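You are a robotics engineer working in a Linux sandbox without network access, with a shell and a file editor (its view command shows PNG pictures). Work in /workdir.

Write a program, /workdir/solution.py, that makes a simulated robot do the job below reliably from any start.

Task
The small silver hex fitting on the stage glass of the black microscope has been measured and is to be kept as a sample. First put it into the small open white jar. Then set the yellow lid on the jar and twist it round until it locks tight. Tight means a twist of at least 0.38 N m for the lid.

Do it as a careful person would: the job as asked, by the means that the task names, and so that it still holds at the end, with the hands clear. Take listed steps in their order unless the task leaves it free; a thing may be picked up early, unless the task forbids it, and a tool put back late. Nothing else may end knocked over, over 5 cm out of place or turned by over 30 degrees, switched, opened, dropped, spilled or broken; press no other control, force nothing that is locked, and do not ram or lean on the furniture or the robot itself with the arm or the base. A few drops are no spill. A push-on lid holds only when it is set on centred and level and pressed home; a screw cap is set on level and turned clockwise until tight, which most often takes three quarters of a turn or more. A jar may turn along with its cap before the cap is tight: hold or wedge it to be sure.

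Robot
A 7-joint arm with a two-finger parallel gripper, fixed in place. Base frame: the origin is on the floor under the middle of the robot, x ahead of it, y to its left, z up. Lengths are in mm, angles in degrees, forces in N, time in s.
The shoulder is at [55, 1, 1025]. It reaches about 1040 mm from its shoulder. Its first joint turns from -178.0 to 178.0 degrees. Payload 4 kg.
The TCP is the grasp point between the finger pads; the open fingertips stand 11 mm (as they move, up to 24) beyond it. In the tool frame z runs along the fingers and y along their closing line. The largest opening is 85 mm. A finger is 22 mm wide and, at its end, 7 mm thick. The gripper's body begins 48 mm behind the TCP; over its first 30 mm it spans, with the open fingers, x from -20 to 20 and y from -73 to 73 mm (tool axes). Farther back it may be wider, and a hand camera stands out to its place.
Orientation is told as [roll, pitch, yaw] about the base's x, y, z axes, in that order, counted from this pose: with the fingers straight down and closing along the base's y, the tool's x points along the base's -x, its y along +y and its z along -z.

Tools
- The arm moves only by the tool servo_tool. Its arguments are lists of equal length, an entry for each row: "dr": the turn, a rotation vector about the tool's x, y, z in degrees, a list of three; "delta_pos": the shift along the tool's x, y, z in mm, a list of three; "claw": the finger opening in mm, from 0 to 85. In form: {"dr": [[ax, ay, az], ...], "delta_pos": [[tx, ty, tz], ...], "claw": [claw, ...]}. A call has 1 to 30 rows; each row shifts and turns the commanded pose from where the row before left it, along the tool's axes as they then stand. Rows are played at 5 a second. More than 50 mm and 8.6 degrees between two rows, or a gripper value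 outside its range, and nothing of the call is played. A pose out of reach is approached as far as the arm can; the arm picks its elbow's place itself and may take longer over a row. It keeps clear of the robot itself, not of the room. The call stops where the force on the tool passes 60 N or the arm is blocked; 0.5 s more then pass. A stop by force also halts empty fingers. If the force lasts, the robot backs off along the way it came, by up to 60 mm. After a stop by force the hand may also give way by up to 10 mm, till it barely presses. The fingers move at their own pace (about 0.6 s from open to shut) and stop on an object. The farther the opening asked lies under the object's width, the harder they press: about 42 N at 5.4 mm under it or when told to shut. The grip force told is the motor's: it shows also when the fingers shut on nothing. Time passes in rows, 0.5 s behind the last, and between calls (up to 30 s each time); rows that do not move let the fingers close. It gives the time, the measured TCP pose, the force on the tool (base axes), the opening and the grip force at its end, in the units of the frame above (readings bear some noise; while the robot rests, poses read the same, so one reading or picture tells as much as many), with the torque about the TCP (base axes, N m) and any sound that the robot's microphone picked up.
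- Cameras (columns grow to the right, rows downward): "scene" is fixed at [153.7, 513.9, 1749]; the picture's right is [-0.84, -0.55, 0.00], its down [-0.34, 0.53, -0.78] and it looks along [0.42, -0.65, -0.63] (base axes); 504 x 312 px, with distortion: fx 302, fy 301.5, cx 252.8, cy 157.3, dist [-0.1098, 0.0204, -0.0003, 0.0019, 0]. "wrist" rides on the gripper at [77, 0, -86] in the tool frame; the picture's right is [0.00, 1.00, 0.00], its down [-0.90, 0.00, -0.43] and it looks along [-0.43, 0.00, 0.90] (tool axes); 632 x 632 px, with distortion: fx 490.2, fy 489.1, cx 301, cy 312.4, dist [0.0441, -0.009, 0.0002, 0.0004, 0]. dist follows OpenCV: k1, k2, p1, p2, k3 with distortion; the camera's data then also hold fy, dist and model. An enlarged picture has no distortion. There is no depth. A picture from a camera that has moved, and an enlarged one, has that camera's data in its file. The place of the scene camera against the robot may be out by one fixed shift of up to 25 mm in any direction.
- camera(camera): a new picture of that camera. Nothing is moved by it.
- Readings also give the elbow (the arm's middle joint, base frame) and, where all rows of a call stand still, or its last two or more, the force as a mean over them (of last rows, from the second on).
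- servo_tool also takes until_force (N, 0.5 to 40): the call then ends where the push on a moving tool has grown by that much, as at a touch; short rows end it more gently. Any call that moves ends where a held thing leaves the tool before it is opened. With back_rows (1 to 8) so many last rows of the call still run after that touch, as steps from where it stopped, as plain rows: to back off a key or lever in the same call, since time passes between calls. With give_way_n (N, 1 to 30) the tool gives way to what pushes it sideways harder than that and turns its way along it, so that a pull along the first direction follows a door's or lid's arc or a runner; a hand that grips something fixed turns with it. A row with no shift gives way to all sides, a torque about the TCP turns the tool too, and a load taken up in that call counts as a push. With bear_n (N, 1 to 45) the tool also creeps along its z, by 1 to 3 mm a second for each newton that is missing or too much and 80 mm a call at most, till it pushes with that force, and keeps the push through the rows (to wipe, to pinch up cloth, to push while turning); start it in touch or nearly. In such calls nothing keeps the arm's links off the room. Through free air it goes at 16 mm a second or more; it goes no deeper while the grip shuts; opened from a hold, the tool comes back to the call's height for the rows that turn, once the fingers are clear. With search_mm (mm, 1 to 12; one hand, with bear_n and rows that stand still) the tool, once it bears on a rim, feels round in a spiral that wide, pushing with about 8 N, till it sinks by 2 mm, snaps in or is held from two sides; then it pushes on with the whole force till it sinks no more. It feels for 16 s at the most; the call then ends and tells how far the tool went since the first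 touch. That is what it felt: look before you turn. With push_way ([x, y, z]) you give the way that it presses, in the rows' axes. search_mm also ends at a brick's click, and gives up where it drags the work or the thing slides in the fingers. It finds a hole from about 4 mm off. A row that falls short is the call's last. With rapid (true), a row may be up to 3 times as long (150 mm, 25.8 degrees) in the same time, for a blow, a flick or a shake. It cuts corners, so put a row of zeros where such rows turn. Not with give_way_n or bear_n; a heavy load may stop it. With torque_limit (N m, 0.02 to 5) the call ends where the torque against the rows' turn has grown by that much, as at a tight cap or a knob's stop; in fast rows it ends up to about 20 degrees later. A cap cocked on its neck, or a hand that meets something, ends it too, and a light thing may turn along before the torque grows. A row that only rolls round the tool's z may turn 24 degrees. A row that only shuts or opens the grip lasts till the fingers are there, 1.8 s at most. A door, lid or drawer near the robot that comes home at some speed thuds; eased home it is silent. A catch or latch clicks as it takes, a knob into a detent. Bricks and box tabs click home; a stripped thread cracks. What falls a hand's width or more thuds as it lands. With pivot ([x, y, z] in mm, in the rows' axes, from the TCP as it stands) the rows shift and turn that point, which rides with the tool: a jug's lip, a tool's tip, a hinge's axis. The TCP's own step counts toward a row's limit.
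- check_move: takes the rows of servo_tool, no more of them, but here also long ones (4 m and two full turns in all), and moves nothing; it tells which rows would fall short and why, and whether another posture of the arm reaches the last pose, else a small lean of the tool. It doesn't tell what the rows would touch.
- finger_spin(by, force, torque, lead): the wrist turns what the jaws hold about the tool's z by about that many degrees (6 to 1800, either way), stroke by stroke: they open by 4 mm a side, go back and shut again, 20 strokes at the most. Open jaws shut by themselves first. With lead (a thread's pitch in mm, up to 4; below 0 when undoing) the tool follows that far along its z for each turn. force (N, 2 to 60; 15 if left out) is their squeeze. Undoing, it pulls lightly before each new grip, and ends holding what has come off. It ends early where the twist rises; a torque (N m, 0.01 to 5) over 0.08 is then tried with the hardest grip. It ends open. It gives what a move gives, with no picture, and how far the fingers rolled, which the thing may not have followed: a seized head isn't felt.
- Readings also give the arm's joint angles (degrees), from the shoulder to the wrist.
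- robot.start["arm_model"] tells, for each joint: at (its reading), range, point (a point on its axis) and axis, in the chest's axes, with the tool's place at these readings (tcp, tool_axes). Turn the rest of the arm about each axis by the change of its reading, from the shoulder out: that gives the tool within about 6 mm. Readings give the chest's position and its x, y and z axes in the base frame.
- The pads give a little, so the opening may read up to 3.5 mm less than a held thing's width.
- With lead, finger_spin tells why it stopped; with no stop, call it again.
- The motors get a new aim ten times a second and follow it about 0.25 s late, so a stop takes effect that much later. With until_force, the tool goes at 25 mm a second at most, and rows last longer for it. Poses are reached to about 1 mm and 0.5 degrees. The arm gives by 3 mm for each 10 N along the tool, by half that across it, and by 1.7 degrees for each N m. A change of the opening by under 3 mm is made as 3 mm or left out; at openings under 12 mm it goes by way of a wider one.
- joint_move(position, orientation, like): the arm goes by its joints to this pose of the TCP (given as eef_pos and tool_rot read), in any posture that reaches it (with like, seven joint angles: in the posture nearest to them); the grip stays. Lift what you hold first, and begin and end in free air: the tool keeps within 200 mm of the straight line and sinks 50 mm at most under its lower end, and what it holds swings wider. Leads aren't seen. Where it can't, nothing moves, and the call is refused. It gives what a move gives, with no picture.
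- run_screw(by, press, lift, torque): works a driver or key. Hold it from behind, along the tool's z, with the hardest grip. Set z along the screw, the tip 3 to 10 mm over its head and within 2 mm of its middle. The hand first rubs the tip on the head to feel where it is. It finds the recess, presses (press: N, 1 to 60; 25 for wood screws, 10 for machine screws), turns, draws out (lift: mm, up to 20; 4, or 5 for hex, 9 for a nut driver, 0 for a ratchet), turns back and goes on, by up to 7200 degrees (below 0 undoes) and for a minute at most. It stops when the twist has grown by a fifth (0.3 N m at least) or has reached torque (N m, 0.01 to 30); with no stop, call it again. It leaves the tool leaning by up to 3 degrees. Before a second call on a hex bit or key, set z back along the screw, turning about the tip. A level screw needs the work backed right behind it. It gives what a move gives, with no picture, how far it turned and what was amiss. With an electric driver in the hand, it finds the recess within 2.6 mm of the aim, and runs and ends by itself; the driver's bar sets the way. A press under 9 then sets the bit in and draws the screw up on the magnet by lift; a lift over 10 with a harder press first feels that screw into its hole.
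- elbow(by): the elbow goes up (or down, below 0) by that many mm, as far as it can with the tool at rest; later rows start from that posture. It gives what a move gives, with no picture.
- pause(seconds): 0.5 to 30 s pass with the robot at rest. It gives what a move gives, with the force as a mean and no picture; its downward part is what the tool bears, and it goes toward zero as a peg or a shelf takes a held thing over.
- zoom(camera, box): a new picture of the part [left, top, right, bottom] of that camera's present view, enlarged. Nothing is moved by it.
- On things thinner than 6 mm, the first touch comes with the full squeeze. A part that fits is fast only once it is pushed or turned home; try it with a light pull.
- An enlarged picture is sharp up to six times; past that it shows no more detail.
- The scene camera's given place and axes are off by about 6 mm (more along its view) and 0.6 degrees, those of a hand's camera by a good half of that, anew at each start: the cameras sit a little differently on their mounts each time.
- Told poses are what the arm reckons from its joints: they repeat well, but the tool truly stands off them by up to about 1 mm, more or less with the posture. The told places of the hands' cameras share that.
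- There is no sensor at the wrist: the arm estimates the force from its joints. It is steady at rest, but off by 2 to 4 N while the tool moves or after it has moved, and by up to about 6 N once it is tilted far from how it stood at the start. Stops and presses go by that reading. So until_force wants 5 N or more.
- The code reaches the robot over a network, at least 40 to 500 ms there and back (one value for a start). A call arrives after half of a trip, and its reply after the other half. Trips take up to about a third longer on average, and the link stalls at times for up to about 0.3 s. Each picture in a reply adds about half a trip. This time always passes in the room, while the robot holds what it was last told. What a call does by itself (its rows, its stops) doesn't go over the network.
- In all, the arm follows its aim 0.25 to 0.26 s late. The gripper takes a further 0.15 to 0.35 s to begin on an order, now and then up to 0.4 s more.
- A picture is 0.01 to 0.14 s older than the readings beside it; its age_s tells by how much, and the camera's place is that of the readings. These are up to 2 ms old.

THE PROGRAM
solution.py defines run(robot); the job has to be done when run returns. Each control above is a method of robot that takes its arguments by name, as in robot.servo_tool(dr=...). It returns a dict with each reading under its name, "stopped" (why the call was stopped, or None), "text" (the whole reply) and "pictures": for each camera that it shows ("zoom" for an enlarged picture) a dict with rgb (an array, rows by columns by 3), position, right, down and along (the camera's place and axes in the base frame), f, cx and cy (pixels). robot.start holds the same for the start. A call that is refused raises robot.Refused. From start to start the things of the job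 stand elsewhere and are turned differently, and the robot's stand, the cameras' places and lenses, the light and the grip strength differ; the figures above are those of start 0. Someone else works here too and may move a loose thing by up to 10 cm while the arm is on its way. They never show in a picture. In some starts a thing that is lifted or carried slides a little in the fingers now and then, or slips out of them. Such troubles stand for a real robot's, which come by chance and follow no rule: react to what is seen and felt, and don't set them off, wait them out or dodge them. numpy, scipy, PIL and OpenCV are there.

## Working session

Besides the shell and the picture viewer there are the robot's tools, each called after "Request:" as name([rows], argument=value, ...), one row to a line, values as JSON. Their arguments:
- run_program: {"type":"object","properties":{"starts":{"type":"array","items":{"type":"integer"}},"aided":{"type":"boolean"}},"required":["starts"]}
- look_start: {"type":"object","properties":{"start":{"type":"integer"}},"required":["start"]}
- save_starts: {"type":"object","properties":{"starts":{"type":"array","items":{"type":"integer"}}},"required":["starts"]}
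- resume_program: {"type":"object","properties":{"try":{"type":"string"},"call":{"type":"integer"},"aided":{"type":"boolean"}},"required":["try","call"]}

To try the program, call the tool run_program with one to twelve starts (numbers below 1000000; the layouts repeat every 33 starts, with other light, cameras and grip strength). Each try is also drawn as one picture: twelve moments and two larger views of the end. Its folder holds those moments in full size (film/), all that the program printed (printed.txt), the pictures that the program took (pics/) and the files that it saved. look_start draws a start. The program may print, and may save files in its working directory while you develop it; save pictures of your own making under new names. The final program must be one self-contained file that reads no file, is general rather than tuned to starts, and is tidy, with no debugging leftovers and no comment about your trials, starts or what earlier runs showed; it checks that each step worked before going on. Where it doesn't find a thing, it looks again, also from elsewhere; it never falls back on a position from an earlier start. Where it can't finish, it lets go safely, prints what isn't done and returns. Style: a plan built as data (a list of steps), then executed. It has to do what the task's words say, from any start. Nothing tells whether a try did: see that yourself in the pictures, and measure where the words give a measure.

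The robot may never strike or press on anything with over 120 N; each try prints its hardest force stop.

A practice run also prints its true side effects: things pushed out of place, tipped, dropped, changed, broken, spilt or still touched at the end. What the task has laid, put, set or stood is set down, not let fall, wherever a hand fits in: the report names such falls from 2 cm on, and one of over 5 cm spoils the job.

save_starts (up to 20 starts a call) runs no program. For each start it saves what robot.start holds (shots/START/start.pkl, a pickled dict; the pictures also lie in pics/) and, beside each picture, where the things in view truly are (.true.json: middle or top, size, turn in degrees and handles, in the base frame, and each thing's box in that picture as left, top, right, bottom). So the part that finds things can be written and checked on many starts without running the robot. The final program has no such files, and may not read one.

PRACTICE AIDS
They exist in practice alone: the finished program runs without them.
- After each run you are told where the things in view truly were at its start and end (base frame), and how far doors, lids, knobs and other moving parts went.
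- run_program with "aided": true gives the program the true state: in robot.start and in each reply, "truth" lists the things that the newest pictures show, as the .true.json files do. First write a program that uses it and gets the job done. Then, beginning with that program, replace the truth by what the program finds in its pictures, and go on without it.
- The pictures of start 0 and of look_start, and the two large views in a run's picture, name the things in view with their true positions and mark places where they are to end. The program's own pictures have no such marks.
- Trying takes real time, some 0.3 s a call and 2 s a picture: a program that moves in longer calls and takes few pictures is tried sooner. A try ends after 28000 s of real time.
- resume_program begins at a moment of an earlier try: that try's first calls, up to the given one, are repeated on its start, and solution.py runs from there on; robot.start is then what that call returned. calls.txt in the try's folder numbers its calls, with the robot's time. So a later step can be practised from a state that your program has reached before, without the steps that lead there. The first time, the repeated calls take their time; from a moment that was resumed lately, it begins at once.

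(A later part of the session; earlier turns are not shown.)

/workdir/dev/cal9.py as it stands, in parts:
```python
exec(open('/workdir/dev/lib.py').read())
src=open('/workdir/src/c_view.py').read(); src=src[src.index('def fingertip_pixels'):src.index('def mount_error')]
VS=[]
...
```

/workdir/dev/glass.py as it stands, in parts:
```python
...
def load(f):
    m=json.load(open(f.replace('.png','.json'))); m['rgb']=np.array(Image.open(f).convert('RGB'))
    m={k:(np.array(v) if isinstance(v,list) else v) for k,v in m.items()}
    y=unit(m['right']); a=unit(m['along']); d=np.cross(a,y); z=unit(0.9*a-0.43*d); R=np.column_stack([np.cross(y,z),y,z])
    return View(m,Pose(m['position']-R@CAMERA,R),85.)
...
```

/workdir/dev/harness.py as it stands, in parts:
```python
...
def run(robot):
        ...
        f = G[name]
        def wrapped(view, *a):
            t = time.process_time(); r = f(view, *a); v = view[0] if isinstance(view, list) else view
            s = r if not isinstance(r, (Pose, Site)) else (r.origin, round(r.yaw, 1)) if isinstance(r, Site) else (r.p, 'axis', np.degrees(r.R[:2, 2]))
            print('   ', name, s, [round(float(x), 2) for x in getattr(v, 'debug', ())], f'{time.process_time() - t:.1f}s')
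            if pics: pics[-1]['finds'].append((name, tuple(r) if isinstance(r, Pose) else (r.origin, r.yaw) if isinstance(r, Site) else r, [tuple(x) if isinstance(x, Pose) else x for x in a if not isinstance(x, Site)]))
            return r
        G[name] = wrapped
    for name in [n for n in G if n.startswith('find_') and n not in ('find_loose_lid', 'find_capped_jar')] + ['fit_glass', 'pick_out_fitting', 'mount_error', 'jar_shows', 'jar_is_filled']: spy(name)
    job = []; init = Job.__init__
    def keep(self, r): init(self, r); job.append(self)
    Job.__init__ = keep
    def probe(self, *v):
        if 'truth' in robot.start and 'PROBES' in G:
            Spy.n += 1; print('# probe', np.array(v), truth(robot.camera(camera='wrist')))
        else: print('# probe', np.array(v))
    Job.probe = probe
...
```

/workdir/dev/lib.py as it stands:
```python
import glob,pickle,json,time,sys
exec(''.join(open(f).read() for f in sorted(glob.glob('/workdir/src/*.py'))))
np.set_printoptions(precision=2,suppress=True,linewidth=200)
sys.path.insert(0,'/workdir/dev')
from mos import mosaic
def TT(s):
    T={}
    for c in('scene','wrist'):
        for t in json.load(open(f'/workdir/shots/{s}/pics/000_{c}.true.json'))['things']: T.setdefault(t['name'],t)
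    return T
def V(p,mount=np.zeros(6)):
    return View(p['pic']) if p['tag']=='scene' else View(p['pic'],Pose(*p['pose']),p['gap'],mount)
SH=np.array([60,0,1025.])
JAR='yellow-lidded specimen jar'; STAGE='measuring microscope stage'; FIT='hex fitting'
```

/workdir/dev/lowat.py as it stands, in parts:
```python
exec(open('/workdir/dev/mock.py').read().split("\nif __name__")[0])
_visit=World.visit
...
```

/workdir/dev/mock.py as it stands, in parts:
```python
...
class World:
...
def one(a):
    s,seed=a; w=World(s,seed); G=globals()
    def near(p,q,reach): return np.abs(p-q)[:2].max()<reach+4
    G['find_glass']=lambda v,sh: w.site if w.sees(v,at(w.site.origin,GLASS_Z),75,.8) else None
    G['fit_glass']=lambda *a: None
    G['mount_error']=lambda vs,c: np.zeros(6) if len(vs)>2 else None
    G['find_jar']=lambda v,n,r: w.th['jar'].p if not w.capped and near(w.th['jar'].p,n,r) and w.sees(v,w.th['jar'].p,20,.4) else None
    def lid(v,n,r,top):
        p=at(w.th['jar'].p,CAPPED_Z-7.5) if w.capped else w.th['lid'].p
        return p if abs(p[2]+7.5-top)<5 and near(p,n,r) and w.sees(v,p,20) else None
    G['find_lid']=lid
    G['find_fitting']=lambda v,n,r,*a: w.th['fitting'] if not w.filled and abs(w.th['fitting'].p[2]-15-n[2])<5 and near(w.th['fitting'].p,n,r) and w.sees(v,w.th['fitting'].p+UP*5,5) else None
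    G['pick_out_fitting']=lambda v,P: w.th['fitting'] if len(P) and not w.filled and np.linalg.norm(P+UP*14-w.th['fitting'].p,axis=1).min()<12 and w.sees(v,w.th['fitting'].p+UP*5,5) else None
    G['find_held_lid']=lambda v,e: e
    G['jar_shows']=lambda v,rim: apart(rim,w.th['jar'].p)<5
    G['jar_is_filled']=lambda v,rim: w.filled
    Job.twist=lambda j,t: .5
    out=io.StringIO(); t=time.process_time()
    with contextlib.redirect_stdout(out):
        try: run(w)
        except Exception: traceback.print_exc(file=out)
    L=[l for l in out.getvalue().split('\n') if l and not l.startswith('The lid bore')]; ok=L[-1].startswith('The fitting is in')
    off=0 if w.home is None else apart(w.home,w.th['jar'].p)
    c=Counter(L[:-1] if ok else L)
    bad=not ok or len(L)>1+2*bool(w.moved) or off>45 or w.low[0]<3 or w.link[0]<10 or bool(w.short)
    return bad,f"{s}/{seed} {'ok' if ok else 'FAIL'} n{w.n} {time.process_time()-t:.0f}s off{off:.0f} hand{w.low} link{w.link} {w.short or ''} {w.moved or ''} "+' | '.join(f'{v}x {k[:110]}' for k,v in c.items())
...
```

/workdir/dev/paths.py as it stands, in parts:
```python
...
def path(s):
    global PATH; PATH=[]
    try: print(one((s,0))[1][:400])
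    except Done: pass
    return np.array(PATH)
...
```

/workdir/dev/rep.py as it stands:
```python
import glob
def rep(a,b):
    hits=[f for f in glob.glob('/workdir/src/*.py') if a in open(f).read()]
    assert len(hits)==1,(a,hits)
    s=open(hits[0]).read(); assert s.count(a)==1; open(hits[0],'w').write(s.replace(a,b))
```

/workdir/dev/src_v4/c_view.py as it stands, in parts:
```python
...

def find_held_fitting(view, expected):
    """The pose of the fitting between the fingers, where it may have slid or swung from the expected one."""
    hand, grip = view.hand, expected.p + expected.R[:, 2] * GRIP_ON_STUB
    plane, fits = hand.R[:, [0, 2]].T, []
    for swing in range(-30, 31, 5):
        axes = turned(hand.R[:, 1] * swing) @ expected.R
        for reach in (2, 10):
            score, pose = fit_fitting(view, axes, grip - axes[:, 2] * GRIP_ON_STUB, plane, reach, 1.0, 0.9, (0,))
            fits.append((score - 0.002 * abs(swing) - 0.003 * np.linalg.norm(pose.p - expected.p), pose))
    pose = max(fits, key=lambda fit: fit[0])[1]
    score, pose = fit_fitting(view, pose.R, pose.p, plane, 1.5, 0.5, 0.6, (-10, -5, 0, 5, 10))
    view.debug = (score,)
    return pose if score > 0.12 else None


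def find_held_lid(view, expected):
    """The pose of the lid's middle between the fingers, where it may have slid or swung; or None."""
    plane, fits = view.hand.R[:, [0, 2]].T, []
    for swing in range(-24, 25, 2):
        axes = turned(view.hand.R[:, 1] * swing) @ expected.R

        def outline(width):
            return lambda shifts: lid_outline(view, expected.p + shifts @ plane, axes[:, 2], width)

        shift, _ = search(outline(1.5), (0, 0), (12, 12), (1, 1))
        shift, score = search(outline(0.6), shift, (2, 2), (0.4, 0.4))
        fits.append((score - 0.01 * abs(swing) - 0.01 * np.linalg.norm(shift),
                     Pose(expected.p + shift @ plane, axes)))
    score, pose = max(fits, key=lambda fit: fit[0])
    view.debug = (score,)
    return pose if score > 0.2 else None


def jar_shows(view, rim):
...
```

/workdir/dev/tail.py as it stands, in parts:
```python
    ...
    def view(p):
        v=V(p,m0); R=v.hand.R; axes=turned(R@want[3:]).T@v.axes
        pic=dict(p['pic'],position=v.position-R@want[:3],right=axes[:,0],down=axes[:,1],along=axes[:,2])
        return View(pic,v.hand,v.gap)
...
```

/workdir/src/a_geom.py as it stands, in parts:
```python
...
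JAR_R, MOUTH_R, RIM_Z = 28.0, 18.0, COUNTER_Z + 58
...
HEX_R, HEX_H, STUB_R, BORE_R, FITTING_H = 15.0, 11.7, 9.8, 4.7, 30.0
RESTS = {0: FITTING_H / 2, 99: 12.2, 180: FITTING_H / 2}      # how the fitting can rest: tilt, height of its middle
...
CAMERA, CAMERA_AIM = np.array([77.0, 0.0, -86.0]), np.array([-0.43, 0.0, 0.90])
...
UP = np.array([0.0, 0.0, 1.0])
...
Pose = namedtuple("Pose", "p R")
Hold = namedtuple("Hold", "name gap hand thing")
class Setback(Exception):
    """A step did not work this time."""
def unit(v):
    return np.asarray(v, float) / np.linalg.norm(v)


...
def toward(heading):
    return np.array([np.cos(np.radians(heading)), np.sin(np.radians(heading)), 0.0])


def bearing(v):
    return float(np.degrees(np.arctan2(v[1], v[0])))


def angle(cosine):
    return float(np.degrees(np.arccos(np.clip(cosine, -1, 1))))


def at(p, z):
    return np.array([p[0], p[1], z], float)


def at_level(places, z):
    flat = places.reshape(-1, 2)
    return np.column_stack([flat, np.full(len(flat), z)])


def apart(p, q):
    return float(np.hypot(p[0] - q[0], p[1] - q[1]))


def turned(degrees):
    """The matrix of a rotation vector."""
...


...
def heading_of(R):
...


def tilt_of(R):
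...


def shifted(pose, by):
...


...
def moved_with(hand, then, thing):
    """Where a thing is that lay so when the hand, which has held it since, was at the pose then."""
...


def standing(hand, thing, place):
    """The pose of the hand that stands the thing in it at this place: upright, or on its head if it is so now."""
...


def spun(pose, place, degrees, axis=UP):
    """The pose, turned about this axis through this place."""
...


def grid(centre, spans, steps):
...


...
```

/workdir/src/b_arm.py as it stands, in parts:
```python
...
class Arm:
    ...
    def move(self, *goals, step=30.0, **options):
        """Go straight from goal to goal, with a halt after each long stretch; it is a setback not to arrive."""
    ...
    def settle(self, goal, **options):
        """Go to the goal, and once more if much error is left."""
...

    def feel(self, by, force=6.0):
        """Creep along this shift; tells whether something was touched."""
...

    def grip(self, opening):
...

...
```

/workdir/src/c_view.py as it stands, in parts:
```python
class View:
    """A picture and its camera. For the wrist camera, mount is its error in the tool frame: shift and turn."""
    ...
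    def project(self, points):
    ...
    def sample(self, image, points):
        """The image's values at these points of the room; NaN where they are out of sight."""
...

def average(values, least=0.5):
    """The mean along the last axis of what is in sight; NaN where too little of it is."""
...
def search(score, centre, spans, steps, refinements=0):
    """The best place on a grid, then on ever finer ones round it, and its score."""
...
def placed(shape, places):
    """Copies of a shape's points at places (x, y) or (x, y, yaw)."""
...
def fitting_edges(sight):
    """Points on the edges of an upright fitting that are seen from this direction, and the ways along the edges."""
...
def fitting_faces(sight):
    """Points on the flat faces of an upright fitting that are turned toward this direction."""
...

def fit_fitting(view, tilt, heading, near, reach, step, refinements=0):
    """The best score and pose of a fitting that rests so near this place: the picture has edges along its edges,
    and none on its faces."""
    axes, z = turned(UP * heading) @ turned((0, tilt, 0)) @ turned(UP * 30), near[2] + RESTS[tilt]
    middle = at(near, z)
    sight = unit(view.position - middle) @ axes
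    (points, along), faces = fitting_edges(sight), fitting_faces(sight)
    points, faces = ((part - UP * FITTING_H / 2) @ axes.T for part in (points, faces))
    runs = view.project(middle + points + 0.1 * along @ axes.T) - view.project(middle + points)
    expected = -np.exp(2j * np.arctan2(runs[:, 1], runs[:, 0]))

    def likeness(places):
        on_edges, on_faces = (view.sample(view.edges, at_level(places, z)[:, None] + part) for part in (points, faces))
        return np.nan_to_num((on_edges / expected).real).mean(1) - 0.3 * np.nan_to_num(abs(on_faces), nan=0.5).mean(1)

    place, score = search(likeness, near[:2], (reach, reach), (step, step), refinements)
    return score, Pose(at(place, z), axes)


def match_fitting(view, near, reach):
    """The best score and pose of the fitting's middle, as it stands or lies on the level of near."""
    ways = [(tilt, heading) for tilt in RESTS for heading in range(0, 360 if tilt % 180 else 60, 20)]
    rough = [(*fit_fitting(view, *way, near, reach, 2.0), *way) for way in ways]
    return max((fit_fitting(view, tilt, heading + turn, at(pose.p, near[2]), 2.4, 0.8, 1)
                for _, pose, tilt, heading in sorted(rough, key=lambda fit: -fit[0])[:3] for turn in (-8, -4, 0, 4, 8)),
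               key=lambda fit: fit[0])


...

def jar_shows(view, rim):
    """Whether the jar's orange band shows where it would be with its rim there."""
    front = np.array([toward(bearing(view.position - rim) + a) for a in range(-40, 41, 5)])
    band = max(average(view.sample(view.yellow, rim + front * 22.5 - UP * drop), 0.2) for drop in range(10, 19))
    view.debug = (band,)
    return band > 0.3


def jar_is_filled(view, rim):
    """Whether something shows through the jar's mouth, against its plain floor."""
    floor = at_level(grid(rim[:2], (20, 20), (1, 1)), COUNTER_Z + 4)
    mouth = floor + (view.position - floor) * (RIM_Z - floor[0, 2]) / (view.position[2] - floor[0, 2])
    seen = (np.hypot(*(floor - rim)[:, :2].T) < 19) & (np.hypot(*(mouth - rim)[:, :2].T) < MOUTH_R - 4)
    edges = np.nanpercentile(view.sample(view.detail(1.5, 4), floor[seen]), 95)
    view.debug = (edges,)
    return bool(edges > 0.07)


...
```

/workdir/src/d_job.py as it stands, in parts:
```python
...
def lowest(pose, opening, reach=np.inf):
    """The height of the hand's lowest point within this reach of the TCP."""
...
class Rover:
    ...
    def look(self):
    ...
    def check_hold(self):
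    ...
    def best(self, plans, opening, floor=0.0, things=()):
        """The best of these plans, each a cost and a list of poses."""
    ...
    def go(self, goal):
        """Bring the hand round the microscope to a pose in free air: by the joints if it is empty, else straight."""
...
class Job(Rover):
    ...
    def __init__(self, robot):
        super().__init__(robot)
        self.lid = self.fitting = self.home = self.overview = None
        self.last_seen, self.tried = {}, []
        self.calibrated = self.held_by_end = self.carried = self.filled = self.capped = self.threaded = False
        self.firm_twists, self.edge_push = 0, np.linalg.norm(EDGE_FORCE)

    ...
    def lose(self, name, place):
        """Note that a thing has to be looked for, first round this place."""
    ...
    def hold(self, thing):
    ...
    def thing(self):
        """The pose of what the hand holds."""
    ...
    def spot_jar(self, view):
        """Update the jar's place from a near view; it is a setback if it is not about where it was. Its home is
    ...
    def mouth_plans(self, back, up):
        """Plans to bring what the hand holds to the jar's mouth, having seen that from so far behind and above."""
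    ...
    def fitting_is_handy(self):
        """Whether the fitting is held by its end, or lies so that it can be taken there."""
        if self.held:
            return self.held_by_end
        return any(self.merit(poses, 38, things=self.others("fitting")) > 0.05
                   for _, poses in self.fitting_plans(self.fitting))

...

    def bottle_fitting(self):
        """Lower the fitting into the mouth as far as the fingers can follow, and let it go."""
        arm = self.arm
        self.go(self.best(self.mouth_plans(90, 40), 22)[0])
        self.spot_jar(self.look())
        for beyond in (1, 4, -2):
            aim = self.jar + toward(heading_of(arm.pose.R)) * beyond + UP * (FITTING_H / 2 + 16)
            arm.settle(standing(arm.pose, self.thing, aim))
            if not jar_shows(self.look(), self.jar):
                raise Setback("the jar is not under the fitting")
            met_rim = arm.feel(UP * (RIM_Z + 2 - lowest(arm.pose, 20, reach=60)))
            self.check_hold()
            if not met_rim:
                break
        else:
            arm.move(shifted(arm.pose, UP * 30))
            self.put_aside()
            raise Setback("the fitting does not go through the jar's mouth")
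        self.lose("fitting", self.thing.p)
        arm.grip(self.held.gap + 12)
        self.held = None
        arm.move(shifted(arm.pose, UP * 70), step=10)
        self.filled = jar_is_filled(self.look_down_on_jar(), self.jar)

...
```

```bash
cd /workdir && python - <<'EOF'
exec(open('/workdir/dev/rep.py').read())
s=open('/workdir/src/c_view.py').read()
a=s.index('def fit_fitting('); b=s.index('def match_fitting(')
rep(s[a:b],'''def fitting_likeness(view, pose):
    """A score for places of a fitting near this pose: the picture has edges along its edges, and none on its faces."""
    sight = unit(view.position - pose.p) @ pose.R
    (points, along), faces = fitting_edges(sight), fitting_faces(sight)
    points, faces = ((part - UP * FITTING_H / 2) @ pose.R.T for part in (points, faces))
    runs = view.project(pose.p + points + 0.1 * along @ pose.R.T) - view.project(pose.p + points)
    expected = -np.exp(2j * np.arctan2(runs[:, 1], runs[:, 0]))

    def likeness(middles):
        on_edges, on_faces = (view.sample(view.edges, middles[:, None] + part) for part in (points, faces))
        return np.nan_to_num((on_edges / expected).real).mean(1) - 0.3 * np.nan_to_num(abs(on_faces), nan=0.5).mean(1)

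    return likeness


def fit_fitting(view, tilt, heading, near, reach, step, refinements=0):
    """The best score and pose of a fitting that rests so near this place."""
    axes, z = turned(UP * heading) @ turned((0, tilt, 0)) @ turned(UP * 30), near[2] + RESTS[tilt]
    likeness = fitting_likeness(view, Pose(at(near, z), axes))
    place, score = search(lambda places: likeness(at_level(places, z)), near[:2], (reach, reach), (step, step),
                          refinements)
    return score, Pose(at(place, z), axes)


''')
s=open('/workdir/src/c_view.py').read()
a=s.index('def jar_shows('); b=s.index('def jar_is_filled(')
rep(s[a:b],'''def find_held_fitting(view, expected):
    """The fitting's pose between the fingers, where it may have slid or swung; or None."""
    pads, fits = view.hand.p + 15 * view.hand.R[:, 2], []
    for swing in range(-30, 31, 2):
        pose = spun(expected, pads, swing, view.hand.R[:, 1])
        likeness = fitting_likeness(view, pose)
        shift, score = search(lambda shifts: likeness(pose.p + shifts @ view.hand.R.T)
                              - 0.015 * np.linalg.norm(shifts, axis=1), (0, 0, 0), (4, 0.6, 4), (0.5, 0.6, 0.5))
        fits.append((score - 0.002 * abs(swing), shifted(pose, view.hand.R @ shift), swing, shift))
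    score, pose, swing, shift = max(fits, key=lambda fit: fit[0])
    view.debug = (score, swing, *shift)
    return pose if score > 0.15 else None


def find_jar_below(view, near):
    """The middle of the jar's rim under what the hand holds, from the rim's near side and the band there; or None."""
    front = np.array([toward(bearing(view.position - near) + a) for a in range(-60, 61, 4)])

    def arc(image, places, radius, drop=0):
        return view.sample(image, placed(front * radius + UP * (RIM_Z - drop), places))

    def rim(width):
        return lambda places: average(np.clip(arc(view.light, places, MOUTH_R + width)
                                              - arc(view.light, places, MOUTH_R - width), -1.5, 1.5), 0.3)

    place, _ = search(rim(1.5), near[:2], (8, 8), (1, 1))
    place, sharpness = search(rim(0.6), place, (3, 3), (0.3, 0.3))
    band = np.nanmax([0, *(average(arc(view.yellow, place[None], 22.5, drop), 0.2)[0] for drop in range(10, 19))])
    view.debug = (sharpness, band)
    return at(place, RIM_Z) if sharpness > 0.2 and band > 0.3 else None


''')
EOF
cat > dev/hv.py <<'EOF'
exec(open('/workdir/dev/lib.py').read())
import re,os
from multiprocessing import Pool
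def fancy(v): return (Pose(*v[1:]) if v[0]=='Pose' else Hold(*map(fancy,v[1:]))) if isinstance(v,tuple) else v
def cases(d):
    pics,_=pickle.load(open(d+'/pics.pkl','rb')); S=pickle.load(open(d+'/states.pkl','rb')); L=open(d+'/log.txt').read().split('\n'); held=jar=None
    for i,l in enumerate(L):
        if l.startswith('STEP put the fitting'): held=fancy(S[int(l.split()[-1])]['job']['held'])
        if 'find_jar [' in l: jar=np.array([float(x) for x in re.search(r'\[([^\]]*)\]',l)[1].split()])
        if 'feel<bottle_fitting' in l and held:
            p=pics[int(re.search(r'PIC (\d+)',next(k for k in L[i::-1] if 'PIC' in k))[1])]
            if p.get('mount') is not None and p['truth']: yield p,held,jar,'stopped' in l
def one(d):
    out=[]
    try: C=list(cases(d))
    except Exception as e: return []
    for p,held,jar,stop in C:
        T={t['name']:t for t in p['truth']}
        if FIT not in T or JAR not in T: continue
        v=V(p,p['mount']); e=moved_with(v.hand,held.hand,held.thing); h=heading_of(v.hand.R); F=np.array([toward(h),toward(h+90)])
        t=time.process_time(); f=find_held_fitting(v,e); df=v.debug; t=time.process_time()-t; j=find_jar_below(v,jar); dj=v.debug
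        true=F@(np.array(T[FIT]['centre'])-T[JAR]['centre'])
        out.append((d[5:],stop,true,F@(e.p-jar),F@((f or e).p-jar),F@(e.p-(jar if j is None else j)),F@((f or e).p-(jar if j is None else j)),T[FIT]['tilt'],angle((f or e).R[2,2]),df,dj,t))
    return out
if __name__=='__main__':
    with Pool(2) as P: R=sum(P.map(one,[f[:-11] for f in sorted(glob.glob('runs/*/states.pkl')) if int(f[5:8])>=65 and os.path.exists(f[:-10]+'pics.pkl')]),[])
    print(len(R),'cases; time',np.mean([r[-1] for r in R]).round(1))
    for k,n in zip(range(3,7),('old','fitting only','jar only','both')):
        E=np.array([r[k]-r[2] for r in R]); print(n,'mean',E.mean(0),'sd',E.std(0),'max',abs(E).max(0))
    print('scores',np.sort([r[9][0] for r in R])[:6],'rim',np.sort([r[10][0] for r in R])[:6],'band',np.sort([r[10][1] for r in R])[:6])
    for r in R:
        if r[1] or abs(r[6]-r[2]).max()>1.7 or abs(r[7]-r[8])>3: print(r[0],r[1],'true',r[2],'old',r[3],'new',r[6],'tilt',r[7],round(r[8]),np.array(r[9]),np.array(r[10]))
EOF
time python dev/hv.py
```

```text
70 cases; time 1.5
old mean [ 0.34 -0.02] sd [0.9  0.77] max [3.05 1.8 ]
fitting only mean [ 0.77 -0.04] sd [0.87 0.79] max [3.05 1.65]
jar only mean [ 0.08 -0.2 ] sd [0.97 0.63] max [2.91 1.85]
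both mean [ 0.51 -0.23] sd [0.76 0.54] max [2.91 1.38]
scores [0.14 0.19 0.27 0.28 0.28 0.28] rim [0.83 0.85 0.91 0.94 0.94 0.95] band [0.58 0.62 0.64 0.67 0.67 0.68]
068_start4 True true [-2.23 -0.14] old [ 0.37 -0.11] new [-1.69  0.05] tilt 1 0 [ 0.35  0.   -0.5  -0.6  -1.5 ] [1.13 0.71]
068_start4 False true [-3.15  0.26] old [-0.1  -0.53] new [-0.24 -1.13] tilt 2 0 [ 0.14  0.   -4.   -0.6  -3.  ] [1.1  0.74]
071_start12 False true [-0.31  0.95] old [0.3  0.12] new [-2.16  0.16] tilt 2 4 [ 0.19  4.   -4.    0.6  -1.5 ] [1.08 0.79]
075_start17 False true [ 0.27 -0.96] old [ 0.3  -0.55] new [ 2.  -0.8] tilt 0 0 [ 0.39  0.   -1.5  -0.6   2.  ] [1.15 0.72]
078_start29 False true [-0.85 -0.53] old [ 0.55 -0.3 ] new [ 1.05 -1.32] tilt 0 0 [ 0.37  0.   -1.    0.6   1.  ] [0.97 0.69]
079_start33 True true [ 1.83 -0.81] old [ 1.41 -0.55] new [ 1.57 -1.  ] tilt 2 0 [ 0.29  0.   -1.   -0.6   0.  ] [0.96 0.77]
079_start33 True true [ 4.06 -0.72] old [ 3.41 -0.2 ] new [ 4.78 -1.01] tilt 3 2 [ 0.28  2.   -1.   -0.6   1.  ] [1.01 0.79]
085_start62 False true [0. 0.] old [0.6  0.32] new [ 1.85 -0.47] tilt 0 0 [ 0.32  0.   -2.    0.    2.5 ] [1.02 0.75]
087_start67 True true [2.6  1.11] old [1.42 0.45] new [3.82 0.71] tilt 8 14 [ 0.35 14.   -1.5   0.    0.5 ] [1.16 0.77]
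087_start67 True true [5.76 0.92] old [ 3.76 -0.17] new [6.89 0.38] tilt 8 14 [ 0.36 14.   -3.    0.    2.  ] [1.24 0.81]
real	1m10.633s
user	1m49.969s
sys	0m6.390s
```

```bash
cd /workdir && cat > dev/hv2.py <<'EOF'
exec(open('/workdir/dev/hv.py').read().split("\nif __name__")[0])
def table(d):
    out=[]
    try: C=list(cases(d))
    except Exception as e: return []
    for p,held,jar,stop in C:
        T={t['name']:t for t in p['truth']}
        if FIT not in T or JAR not in T: continue
        v=V(p,p['mount']); e=moved_with(v.hand,held.hand,held.thing); h=heading_of(v.hand.R); F=np.array([toward(h),toward(h+90),UP])
        pads=v.hand.p+15*v.hand.R[:,2]; G=grid((0,0,0),(5,1,4),(.5,.5,1)).reshape(-1,3); SW=np.arange(-20,21,2); S=[];M=[]
        for sw in SW:
            pose=spun(e,pads,sw,v.hand.R[:,1]); S.append(fitting_likeness(v,pose)(pose.p+G@F)); M.append(F@(pose.p-e.p))
        j=find_jar_below(v,jar)
        out.append(dict(d=d[5:],stop=stop,true=F@(np.array(T[FIT]['centre'])-T[JAR]['centre']),tz=T[FIT]['centre'][2]-e.p[2],e=F@(e.p-j),tilt=T[FIT]['tilt'],S=np.array(S),M=np.array(M),G=G,SW=SW,up=e.R[2,2],ht=tilt_of(v.hand.R)))
    return out
with Pool(2) as P: R=sum(P.map(table,[f[:-11] for f in sorted(glob.glob('runs/*/states.pkl')) if int(f[5:8])>=65 and os.path.exists(f[:-10]+'pics.pkl')]),[])
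pickle.dump(R,open('dev/hv.pkl','wb'))
EOF
python dev/hv2.py; cat > dev/hv3.py <<'EOF'
import pickle,numpy as np
np.set_printoptions(precision=2,suppress=True,linewidth=200)
R=pickle.load(open('/workdir/dev/hv.pkl','rb'))
print('true z - expected z',np.percentile([r['tz'] for r in R],[0,10,50,90,100]),'tilts',sorted(r['tilt'] for r in R)[-14:])
def est(r,wa,wz,ws):
    G=r['G']; T=r['S']-wa*np.hypot(G[:,0],G[:,1])-wz*abs(G[:,2])-ws*abs(r['SW'])[:,None]
    a,b=np.unravel_index(T.argmax(),T.shape); return r['e']+r['M'][a]+G[b],r['SW'][a],G[b],T.max()
for wa,wz,ws in [(0,0,0),(.015,.015,.002),(.005,1,.002),(.015,1,.002),(.005,.04,.002),(.005,1,.005),(.03,1,.002),(0,1,0)]:
    Q=[est(r,wa,wz,ws) for r in R]; E=np.array([(q[0]-r['true'])[:2] for q,r in zip(Q,R)]); t=np.array([abs(q[1])-min(r['tilt'],180-r['tilt']) for q,r in zip(Q,R)])
    print(wa,wz,ws,'mean',E.mean(0),'sd',E.std(0),'max',abs(E).max(0),'swing err',t.mean().round(1),t.std().round(1),abs(t).max(),'low',np.sort([q[3] for q in Q])[:3])
for r in R:
    q=est(r,.005,1,.002)
    if r['tilt']>1 or abs(q[1])>2 or r['stop']: print(r['d'],r['stop'],round(r['ht']),'true',r['true'][:2],round(r['tz'],1),r['tilt'],'exp',r['e'][:2],'est',q[0][:2],q[1],q[2],round(q[3],2))
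EOF
python dev/hv3.py
```

```text
true z - expected z [-7.95 -4.34 -0.33  0.23  0.58] tilts [1, 1, 1, 2, 2, 2, 2, 2, 2, 3, 3, 8, 8, 8]
0 0 0 mean [ 1.7  -0.15] sd [1.43 0.52] max [6.69 1.35] swing err 1.8 4.0 18 low [0.28 0.29 0.31]
0.015 0.015 0.002 mean [ 0.31 -0.19] sd [0.6  0.52] max [1.55 1.35] swing err 0.6 1.4 6 low [0.17 0.18 0.26]
0.005 1 0.002 mean [-0.07 -0.15] sd [1.02 0.52] max [6.42 1.35] swing err 0.9 1.5 8 low [0.18 0.2  0.27]
0.015 1 0.002 mean [-0.09 -0.14] sd [1.02 0.55] max [6.42 1.4 ] swing err 0.8 1.5 8 low [0.14 0.14 0.24]
0.005 0.04 0.002 mean [-0.07 -0.16] sd [1.02 0.52] max [6.42 1.35] swing err 0.9 1.5 8 low [0.18 0.2  0.27]
0.005 1 0.005 mean [-0.1  -0.15] sd [1.02 0.53] max [6.48 1.4 ] swing err 0.5 1.4 6 low [0.16 0.2  0.26]
0.03 1 0.002 mean [-0.09 -0.15] sd [1.02 0.53] max [6.42 1.35] swing err 0.8 1.5 8 low [0.07 0.07 0.18]
0 1 0 mean [-0.   -0.14] sd [1.16 0.53] max [6.42 1.35] swing err 1.3 2.1 13 low [0.22 0.22 0.28]
068_start4 True 60 true [-2.23 -0.14] -0.5 1 exp [-0.14 -0.55] est [-1.64  0.45] 0 [-1.5  1.   0. ] 0.37
068_start4 False 60 true [-3.15  0.26] -7.2 2 exp [-0.24 -1.13] est [-5.24 -0.13] 0 [-5.  1.  0.] 0.2
071_start12 False 65 true [-0.31  0.95] -8.0 2 exp [-0.01  0.76] est [-6.73  0.76] -10 [-4.5  0.   0. ] 0.18
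074_start15 False 60 true [-0.97  0.23] -6.0 1 exp [ 0.49 -0.89] est [-2.57 -0.39] 4 [-4.   0.5  0. ] 0.28
079_start33 True 62 true [ 1.83 -0.81] -0.9 2 exp [ 2.04 -1.6 ] est [ 2.03 -1.1 ] 2 [-0.5  0.5  0. ] 0.27
079_start33 True 62 true [ 4.06 -0.72] -0.5 3 exp [ 3.88 -1.62] est [ 3.86 -1.12] 2 [-0.5  0.5  0. ] 0.27
079_start33 False 62 true [-2.23 -0.1 ] -0.6 3 exp [-1.79 -1.1 ] est [-2.29 -0.6 ] 0 [-0.5  0.5  0. ] 0.28
086_start62 False 73 true [0. 0.] -3.5 2 exp [ 0.05 -0.7 ] est [-0.99 -0.2 ] 4 [-2.   0.5  0. ] 0.31
087_start65 False 62 true [ 0.88 -0.48] -5.7 2 exp [ 0.68 -1.11] est [-0.95 -0.61] 4 [-2.5  0.5  0. ] 0.33
087_start67 True 62 true [2.6  1.11] -4.3 8 exp [0.77 0.71] est [2.15 0.71] 10 [-1.  0.  0.] 0.34
087_start67 True 62 true [5.76 0.92] -4.7 8 exp [3.22 0.37] est [4.6  0.37] 10 [-1.  0.  0.] 0.37
087_start67 False 62 true [0. 0.] -4.4 8 exp [-2.48 -0.35] est [-1.57  0.15] 8 [-1.   0.5  0. ] 0.32
089_start62 False 70 true [0.85 0.52] -2.2 2 exp [0.32 0.63] est [0.21 0.13] 4 [-1.  -0.5  0. ] 0.3
```

```bash
cd /workdir && sed -i 's/G=grid((0,0,0),(5,1,4),(.5,.5,1))/G=grid((0,0,-4),(4,1,5),(.5,.5,1))/' dev/hv2.py && python dev/hv2.py && sed -i 's/^for wa,wz,ws in .*/for wa,wz,ws in [(.015,.015,.002),(.015,.008,.002),(.015,.004,.002),(.025,.008,.002),(.025,.012,.004),(.04,.01,.003),(.01,.01,.003)]:/; s/q=est(r,.005,1,.002)/q=est(r,.025,.012,.004)/; s/if r\[.tilt.\]>1 or/if r["tilt"]>2 or r["tz"]<-4 or/' dev/hv3.py && python dev/hv3.py
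```

```text
true z - expected z [-7.95 -4.34 -0.33  0.23  0.58] tilts [1, 1, 1, 2, 2, 2, 2, 2, 2, 3, 3, 8, 8, 8]
0.015 0.015 0.002 mean [ 0.37 -0.18] sd [0.53 0.51] max [1.55 1.35] swing err 0.6 1.4 6 low [0.2  0.21 0.27]
0.015 0.008 0.002 mean [ 0.58 -0.18] sd [0.58 0.49] max [2.3  1.35] swing err 0.2 1.2 6 low [0.25 0.27 0.28]
0.015 0.004 0.002 mean [ 0.98 -0.15] sd [0.73 0.52] max [3.81 1.35] swing err 0.2 1.5 8 low [0.28 0.28 0.29]
0.025 0.008 0.002 mean [ 0.57 -0.15] sd [0.65 0.54] max [3.81 1.35] swing err 0.6 1.6 8 low [0.22 0.27 0.27]
0.025 0.012 0.004 mean [ 0.4  -0.15] sd [0.5  0.52] max [1.55 1.35] swing err 0.3 1.1 3 low [0.19 0.24 0.27]
0.04 0.01 0.003 mean [ 0.49 -0.15] sd [0.68 0.53] max [3.81 1.35] swing err 0.5 1.5 8 low [0.17 0.25 0.26]
0.01 0.01 0.003 mean [ 0.53 -0.16] sd [0.61 0.5 ] max [2.07 1.35] swing err 0.1 1.0 3 low [0.25 0.26 0.28]
068_start4 True 60 true [-2.23 -0.14] -0.5 1 exp [-0.14 -0.55] est [-1.64  0.45] 0 [-1.5  1.   0. ] 0.34
068_start4 False 60 true [-3.15  0.26] -7.2 2 exp [-0.24 -1.13] est [-3.23 -0.13] -2 [-2.5  1.  -7. ] 0.19
071_start12 False 65 true [-0.31  0.95] -8.0 2 exp [-0.01  0.76] est [-0.01  0.76] 0 [ 0.  0. -9.] 0.24
074_start15 False 60 true [-0.97  0.23] -6.0 1 exp [ 0.49 -0.89] est [ 0.49 -0.39] 0 [ 0.   0.5 -9. ] 0.27
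078_start30 False 62 true [0. 0.] -4.5 0 exp [ 0.2  -0.11] est [ 0.68 -0.11] 2 [ 0.  0. -4.] 0.4
079_start33 True 62 true [ 1.83 -0.81] -0.9 2 exp [ 2.04 -1.6 ] est [ 2.04 -1.1 ] 0 [ 0.   0.5 -2. ] 0.28
079_start33 True 62 true [ 4.06 -0.72] -0.5 3 exp [ 3.88 -1.62] est [ 4.36 -1.12] 2 [ 0.   0.5 -1. ] 0.27
079_start33 False 62 true [-2.23 -0.1 ] -0.6 3 exp [-1.79 -1.1 ] est [-1.79 -0.6 ] 0 [ 0.   0.5 -1. ] 0.27
086_start62 False 73 true [0. 0.] -3.5 2 exp [ 0.05 -0.7 ] est [ 0.51 -0.7 ] 4 [-0.5  0.  -3. ] 0.35
087_start65 False 62 true [ 0.88 -0.48] -5.7 2 exp [ 0.68 -1.11] est [ 1.62 -0.61] 2 [ 0.5  0.5 -7. ] 0.4
087_start67 True 62 true [2.6  1.11] -4.3 8 exp [0.77 0.71] est [2.68 0.71] 8 [ 0.  0. -4.] 0.32
087_start67 True 62 true [5.76 0.92] -4.7 8 exp [3.22 0.37] est [5.13 0.37] 8 [ 0.  0. -3.] 0.34
087_start67 False 62 true [0. 0.] -4.4 8 exp [-2.48 -0.35] est [-0.57 -0.35] 8 [ 0.  0. -2.] 0.31
089_start62 False 70 true [0.85 0.52] -2.2 2 exp [0.32 0.63] est [1.21 0.63] 4 [ 0.  0. -2.] 0.31
```

```bash
cd /workdir && python - <<'EOF'
exec(open('/workdir/dev/rep.py').read())
s=open('/workdir/src/c_view.py').read()
a=s.index('def find_held_fitting('); b=s.index('def find_jar_below(')
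rep(s[a:b],'''def find_held_fitting(view, expected):
    """The fitting's pose between the fingers, where it may have swung or slid down; or None."""
    hand, fits = view.hand, []
    ways = turned(UP * heading_of(hand.R)).T
    for swing in range(-24, 25, 2):
        pose = spun(expected, hand.p + 15 * hand.R[:, 2], swing, hand.R[:, 1])
        likeness = fitting_likeness(view, pose)

        def fit(shifts):
            return likeness(pose.p + shifts @ ways) - 0.025 * np.hypot(*shifts.T[:2]) - 0.012 * abs(shifts[:, 2])

        shift, score = search(fit, (0, 0, -4), (4, 1, 5), (0.5, 0.5, 1))
        fits.append((score - 0.004 * abs(swing), shifted(pose, shift @ ways)))
    score, pose = max(fits, key=lambda fit: fit[0])
    view.debug = (score,)
    return pose if score > 0.12 else None


''')
s=open('/workdir/src/d_job.py').read()
a=s.index('    def bottle_fitting('); b=s.index('        self.lose("fitting", self.thing.p)\n        arm.grip(self.held.gap + 12)')
rep(s[a:b],'''    def aim_fitting(self):
        """Hold the fitting upright just over the mouth, by what shows of the two; tells whether the jar shows."""
        arm = self.arm
        for _ in range(5):
            hover = standing(arm.pose, self.thing, self.jar + UP * (FITTING_H / 2 + 16))
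            if not 35 < tilt_of(hover.R) < 80:
                self.held_by_end = False
                raise Setback("the fitting has swung too far in the fingers")
            arm.settle(hover)
            view = self.look()
            self.check_hold()
            self.hold(find_held_fitting(view, self.thing) or self.thing)
            rim = find_jar_below(view, self.jar)
            if rim is None:
                return False
            self.jar = rim
            if apart(self.thing.p, rim) < 0.8 and angle(abs(self.thing.R[2, 2])) < 3:
                break
        return True

    def bottle_fitting(self):
        """Lower the fitting into the mouth as far as the fingers can follow, and let it go."""
        arm = self.arm
        for _ in range(3):
            self.go(self.best(self.mouth_plans(90, 40), 22)[0])
            self.spot_jar(self.look())
            if self.aim_fitting() and not arm.feel(UP * (RIM_Z + 2 - lowest(arm.pose, 20, reach=60))):
                break
            self.check_hold()
            arm.move(shifted(arm.pose, UP * 30))
        else:
            self.held_by_end = False
            raise Setback("the fitting does not go through the jar's mouth")
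''')
rep('''        """Whether the fitting is held by its end, or lies so that it can be taken there."""''','''        """Whether the fitting is held well by its end, or lies so that it can be taken there."""''')
import re
p='/workdir/src/d_job.py'; s=open(p).read(); open(p,'w').write(s.replace('held_by_end','held_well'))
p='/workdir/dev/mock.py'; s=open(p).read()
s=s.replace("G['jar_shows']=lambda v,rim: apart(rim,w.th['jar'].p)<5","G['find_jar_below']=lambda v,rim: w.th['jar'].p if apart(rim,w.th['jar'].p)<8 else None; G['find_held_fitting']=lambda v,e: e"); open(p,'w').write(s)
p='/workdir/dev/harness.py'; s=open(p).read(); open(p,'w').write(s.replace("'jar_shows', ",""))
EOF
cat > dev/hv4.py <<'EOF'
exec(open('/workdir/dev/lib.py').read())
from PIL import Image,ImageDraw
tiles=[]
for d,ns in (('100_start265',(100,105,117,142,162)),('100_start264',(77,126)),('100_start273',(90,140))):
    for n in ns:
        m=json.load(open(f'runs/{d}/pics/{n:03d}_wrist.json')); m['rgb']=np.array(Image.open(f'runs/{d}/pics/{n:03d}_wrist.png').convert('RGB'))
        R=np.column_stack([m['right'],m['down'],m['along']])@np.linalg.inv(np.column_stack([(0,1,0),np.cross(unit(CAMERA_AIM),(0,1,0)),unit(CAMERA_AIM)]))
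        hand=Pose(m['position']-R@CAMERA,R); v=View(m,hand,20.); pads=hand.p+15*R[:,2]
        j=find_jar_below(v,at(pads,RIM_Z)); print(d,n,None if j is None else turned(UP*heading_of(R)).T@(j-at(pads,RIM_Z)),np.array(v.debug))
EOF
python dev/hv4.py; python dev/hv.py 2>&1 | cut -c1-200 | head -12
```

```text
100_start265 100 [ 2.35 -2.32  0.  ] [1.23 0.77]
100_start265 105 [ 0.74 -1.64  0.  ] [1.34 0.8 ]
100_start265 117 [ 2.56 -1.04  0.  ] [1.31 0.79]
100_start265 142 [ 4.19 -1.61  0.  ] [1.23 0.78]
100_start265 162 [ 1.58 -0.87  0.  ] [1.4 0.8]
100_start264 77 [-7.02  1.67  0.  ] [1.3  0.74]
100_start264 126 [-4.07  2.36  0.  ] [1.3  0.74]
100_start273 90 [3.69 3.87 0.  ] [0.95 0.7 ]
100_start273 140 [3.06 3.89 0.  ] [0.95 0.7 ]
70 cases; time 1.3
old mean [ 0.34 -0.02] sd [0.9  0.77] max [3.05 1.8 ]
fitting only mean [0.66 0.03] sd [0.64 0.79] max [1.98 1.55]
jar only mean [ 0.08 -0.2 ] sd [0.97 0.63] max [2.91 1.85]
both mean [ 0.4  -0.15] sd [0.5  0.52] max [1.55 1.35]
scores [0.19 0.24 0.27 0.27 0.27 0.27] rim [0.83 0.85 0.91 0.94 0.94 0.95] band [0.58 0.62 0.64 0.67 0.67 0.68]
068_start4 True true [-2.23 -0.14] old [ 0.37 -0.11] new [-1.64  0.45] tilt 1 0 [0.34] [1.13 0.71]
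079_start33 True true [ 1.83 -0.81] old [ 1.41 -0.55] new [ 2.04 -1.1 ] tilt 2 0 [0.28] [0.96 0.77]
079_start33 True true [ 4.06 -0.72] old [ 3.41 -0.2 ] new [ 4.36 -1.12] tilt 3 2 [0.27] [1.01 0.79]
087_start67 True true [2.6  1.11] old [1.42 0.45] new [2.68 0.71] tilt 8 8 [0.32] [1.16 0.77]
087_start67 True true [5.76 0.92] old [ 3.76 -0.17] new [5.13 0.37] tilt 8 8 [0.34] [1.24 0.81]
```

```bash
cd /workdir && python dev/mock.py "range(33)" "[100]"; python dev/final.py; grep -n "held_well" solution.py | cut -c1-150; awk 'length>120' solution.py
```

```text
22/100 ok n191 27s off10 hand(3, 'shift_fitting') link(40, 'survey_counter') ['carry_jar', 'locate_fitting'] drop 0,7,1140 t99 h-74 1x put the fitting into the jar: the arm did not get there (left the tool)
1 bad of 33
1652 lines
1030:        self.calibrated = self.held_well = self.carried = self.filled = self.capped = self.threaded = False
1395:            return self.held_well
1400:        self.held_well = False
1406:        self.held_well = True
1415:                self.held_well = False
1440:            self.held_well = False
```

```bash
cd /workdir; wc -l solution.py; cp solution.py dev/solution_v102.py; ls; ls dev | head -100
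```

```text
1652 solution.py
dev
pics
runs
shots
solution.py
src
start0
tab.py
acc.py
acc2.py
acc3.py
base.py
cal1.py
cal2.py
cal3.py
cal4.py
cal5.py
cal6.py
cal7.py
cal8.py
cal9.py
comp.py
dbg1.py
dbg2.py
dial.py
drop.py
e1.py
e10.py
e11.py
e12.py
e13.py
e14.py
e15.py
e16.py
e17.py
e18.py
e2.py
e3.py
e4.py
e5.py
e6.py
e7.py
e8.py
e9.py
ed.py
err.py
err2.py
fd.py
fev.py
final.py
fit2.py
fov.py
fset.pkl
fset.py
fshow.py
g.sh
g1.py
glass.py
glass2.py
glass3.npy
glass3.py
glass4.py
harness.py
hf.py
hl.py
hl2.py
hl3.py
holds.py
hv.pkl
hv.py
hv2.py
hv3.py
hv4.py
injar.py
injar_090.png
injar_091.png
injar_092.png
injar_098.png
injar_099.png
injar_100.png
l.sh
lay.py
lay2.py
lay3.py
lay4.py
lay5.py
lay6.py
lay7.py
lay8.py
lay9.py
layouts.pkl
lg.sh
lib.py
lowat.py
lp.py
lp2.py
lp3.py
lp4.py
lp5.py
lp6.py
lp7.py
m1.py
m144.png
m194.png
m2.py
m264.png
m265.png
m3.py
```

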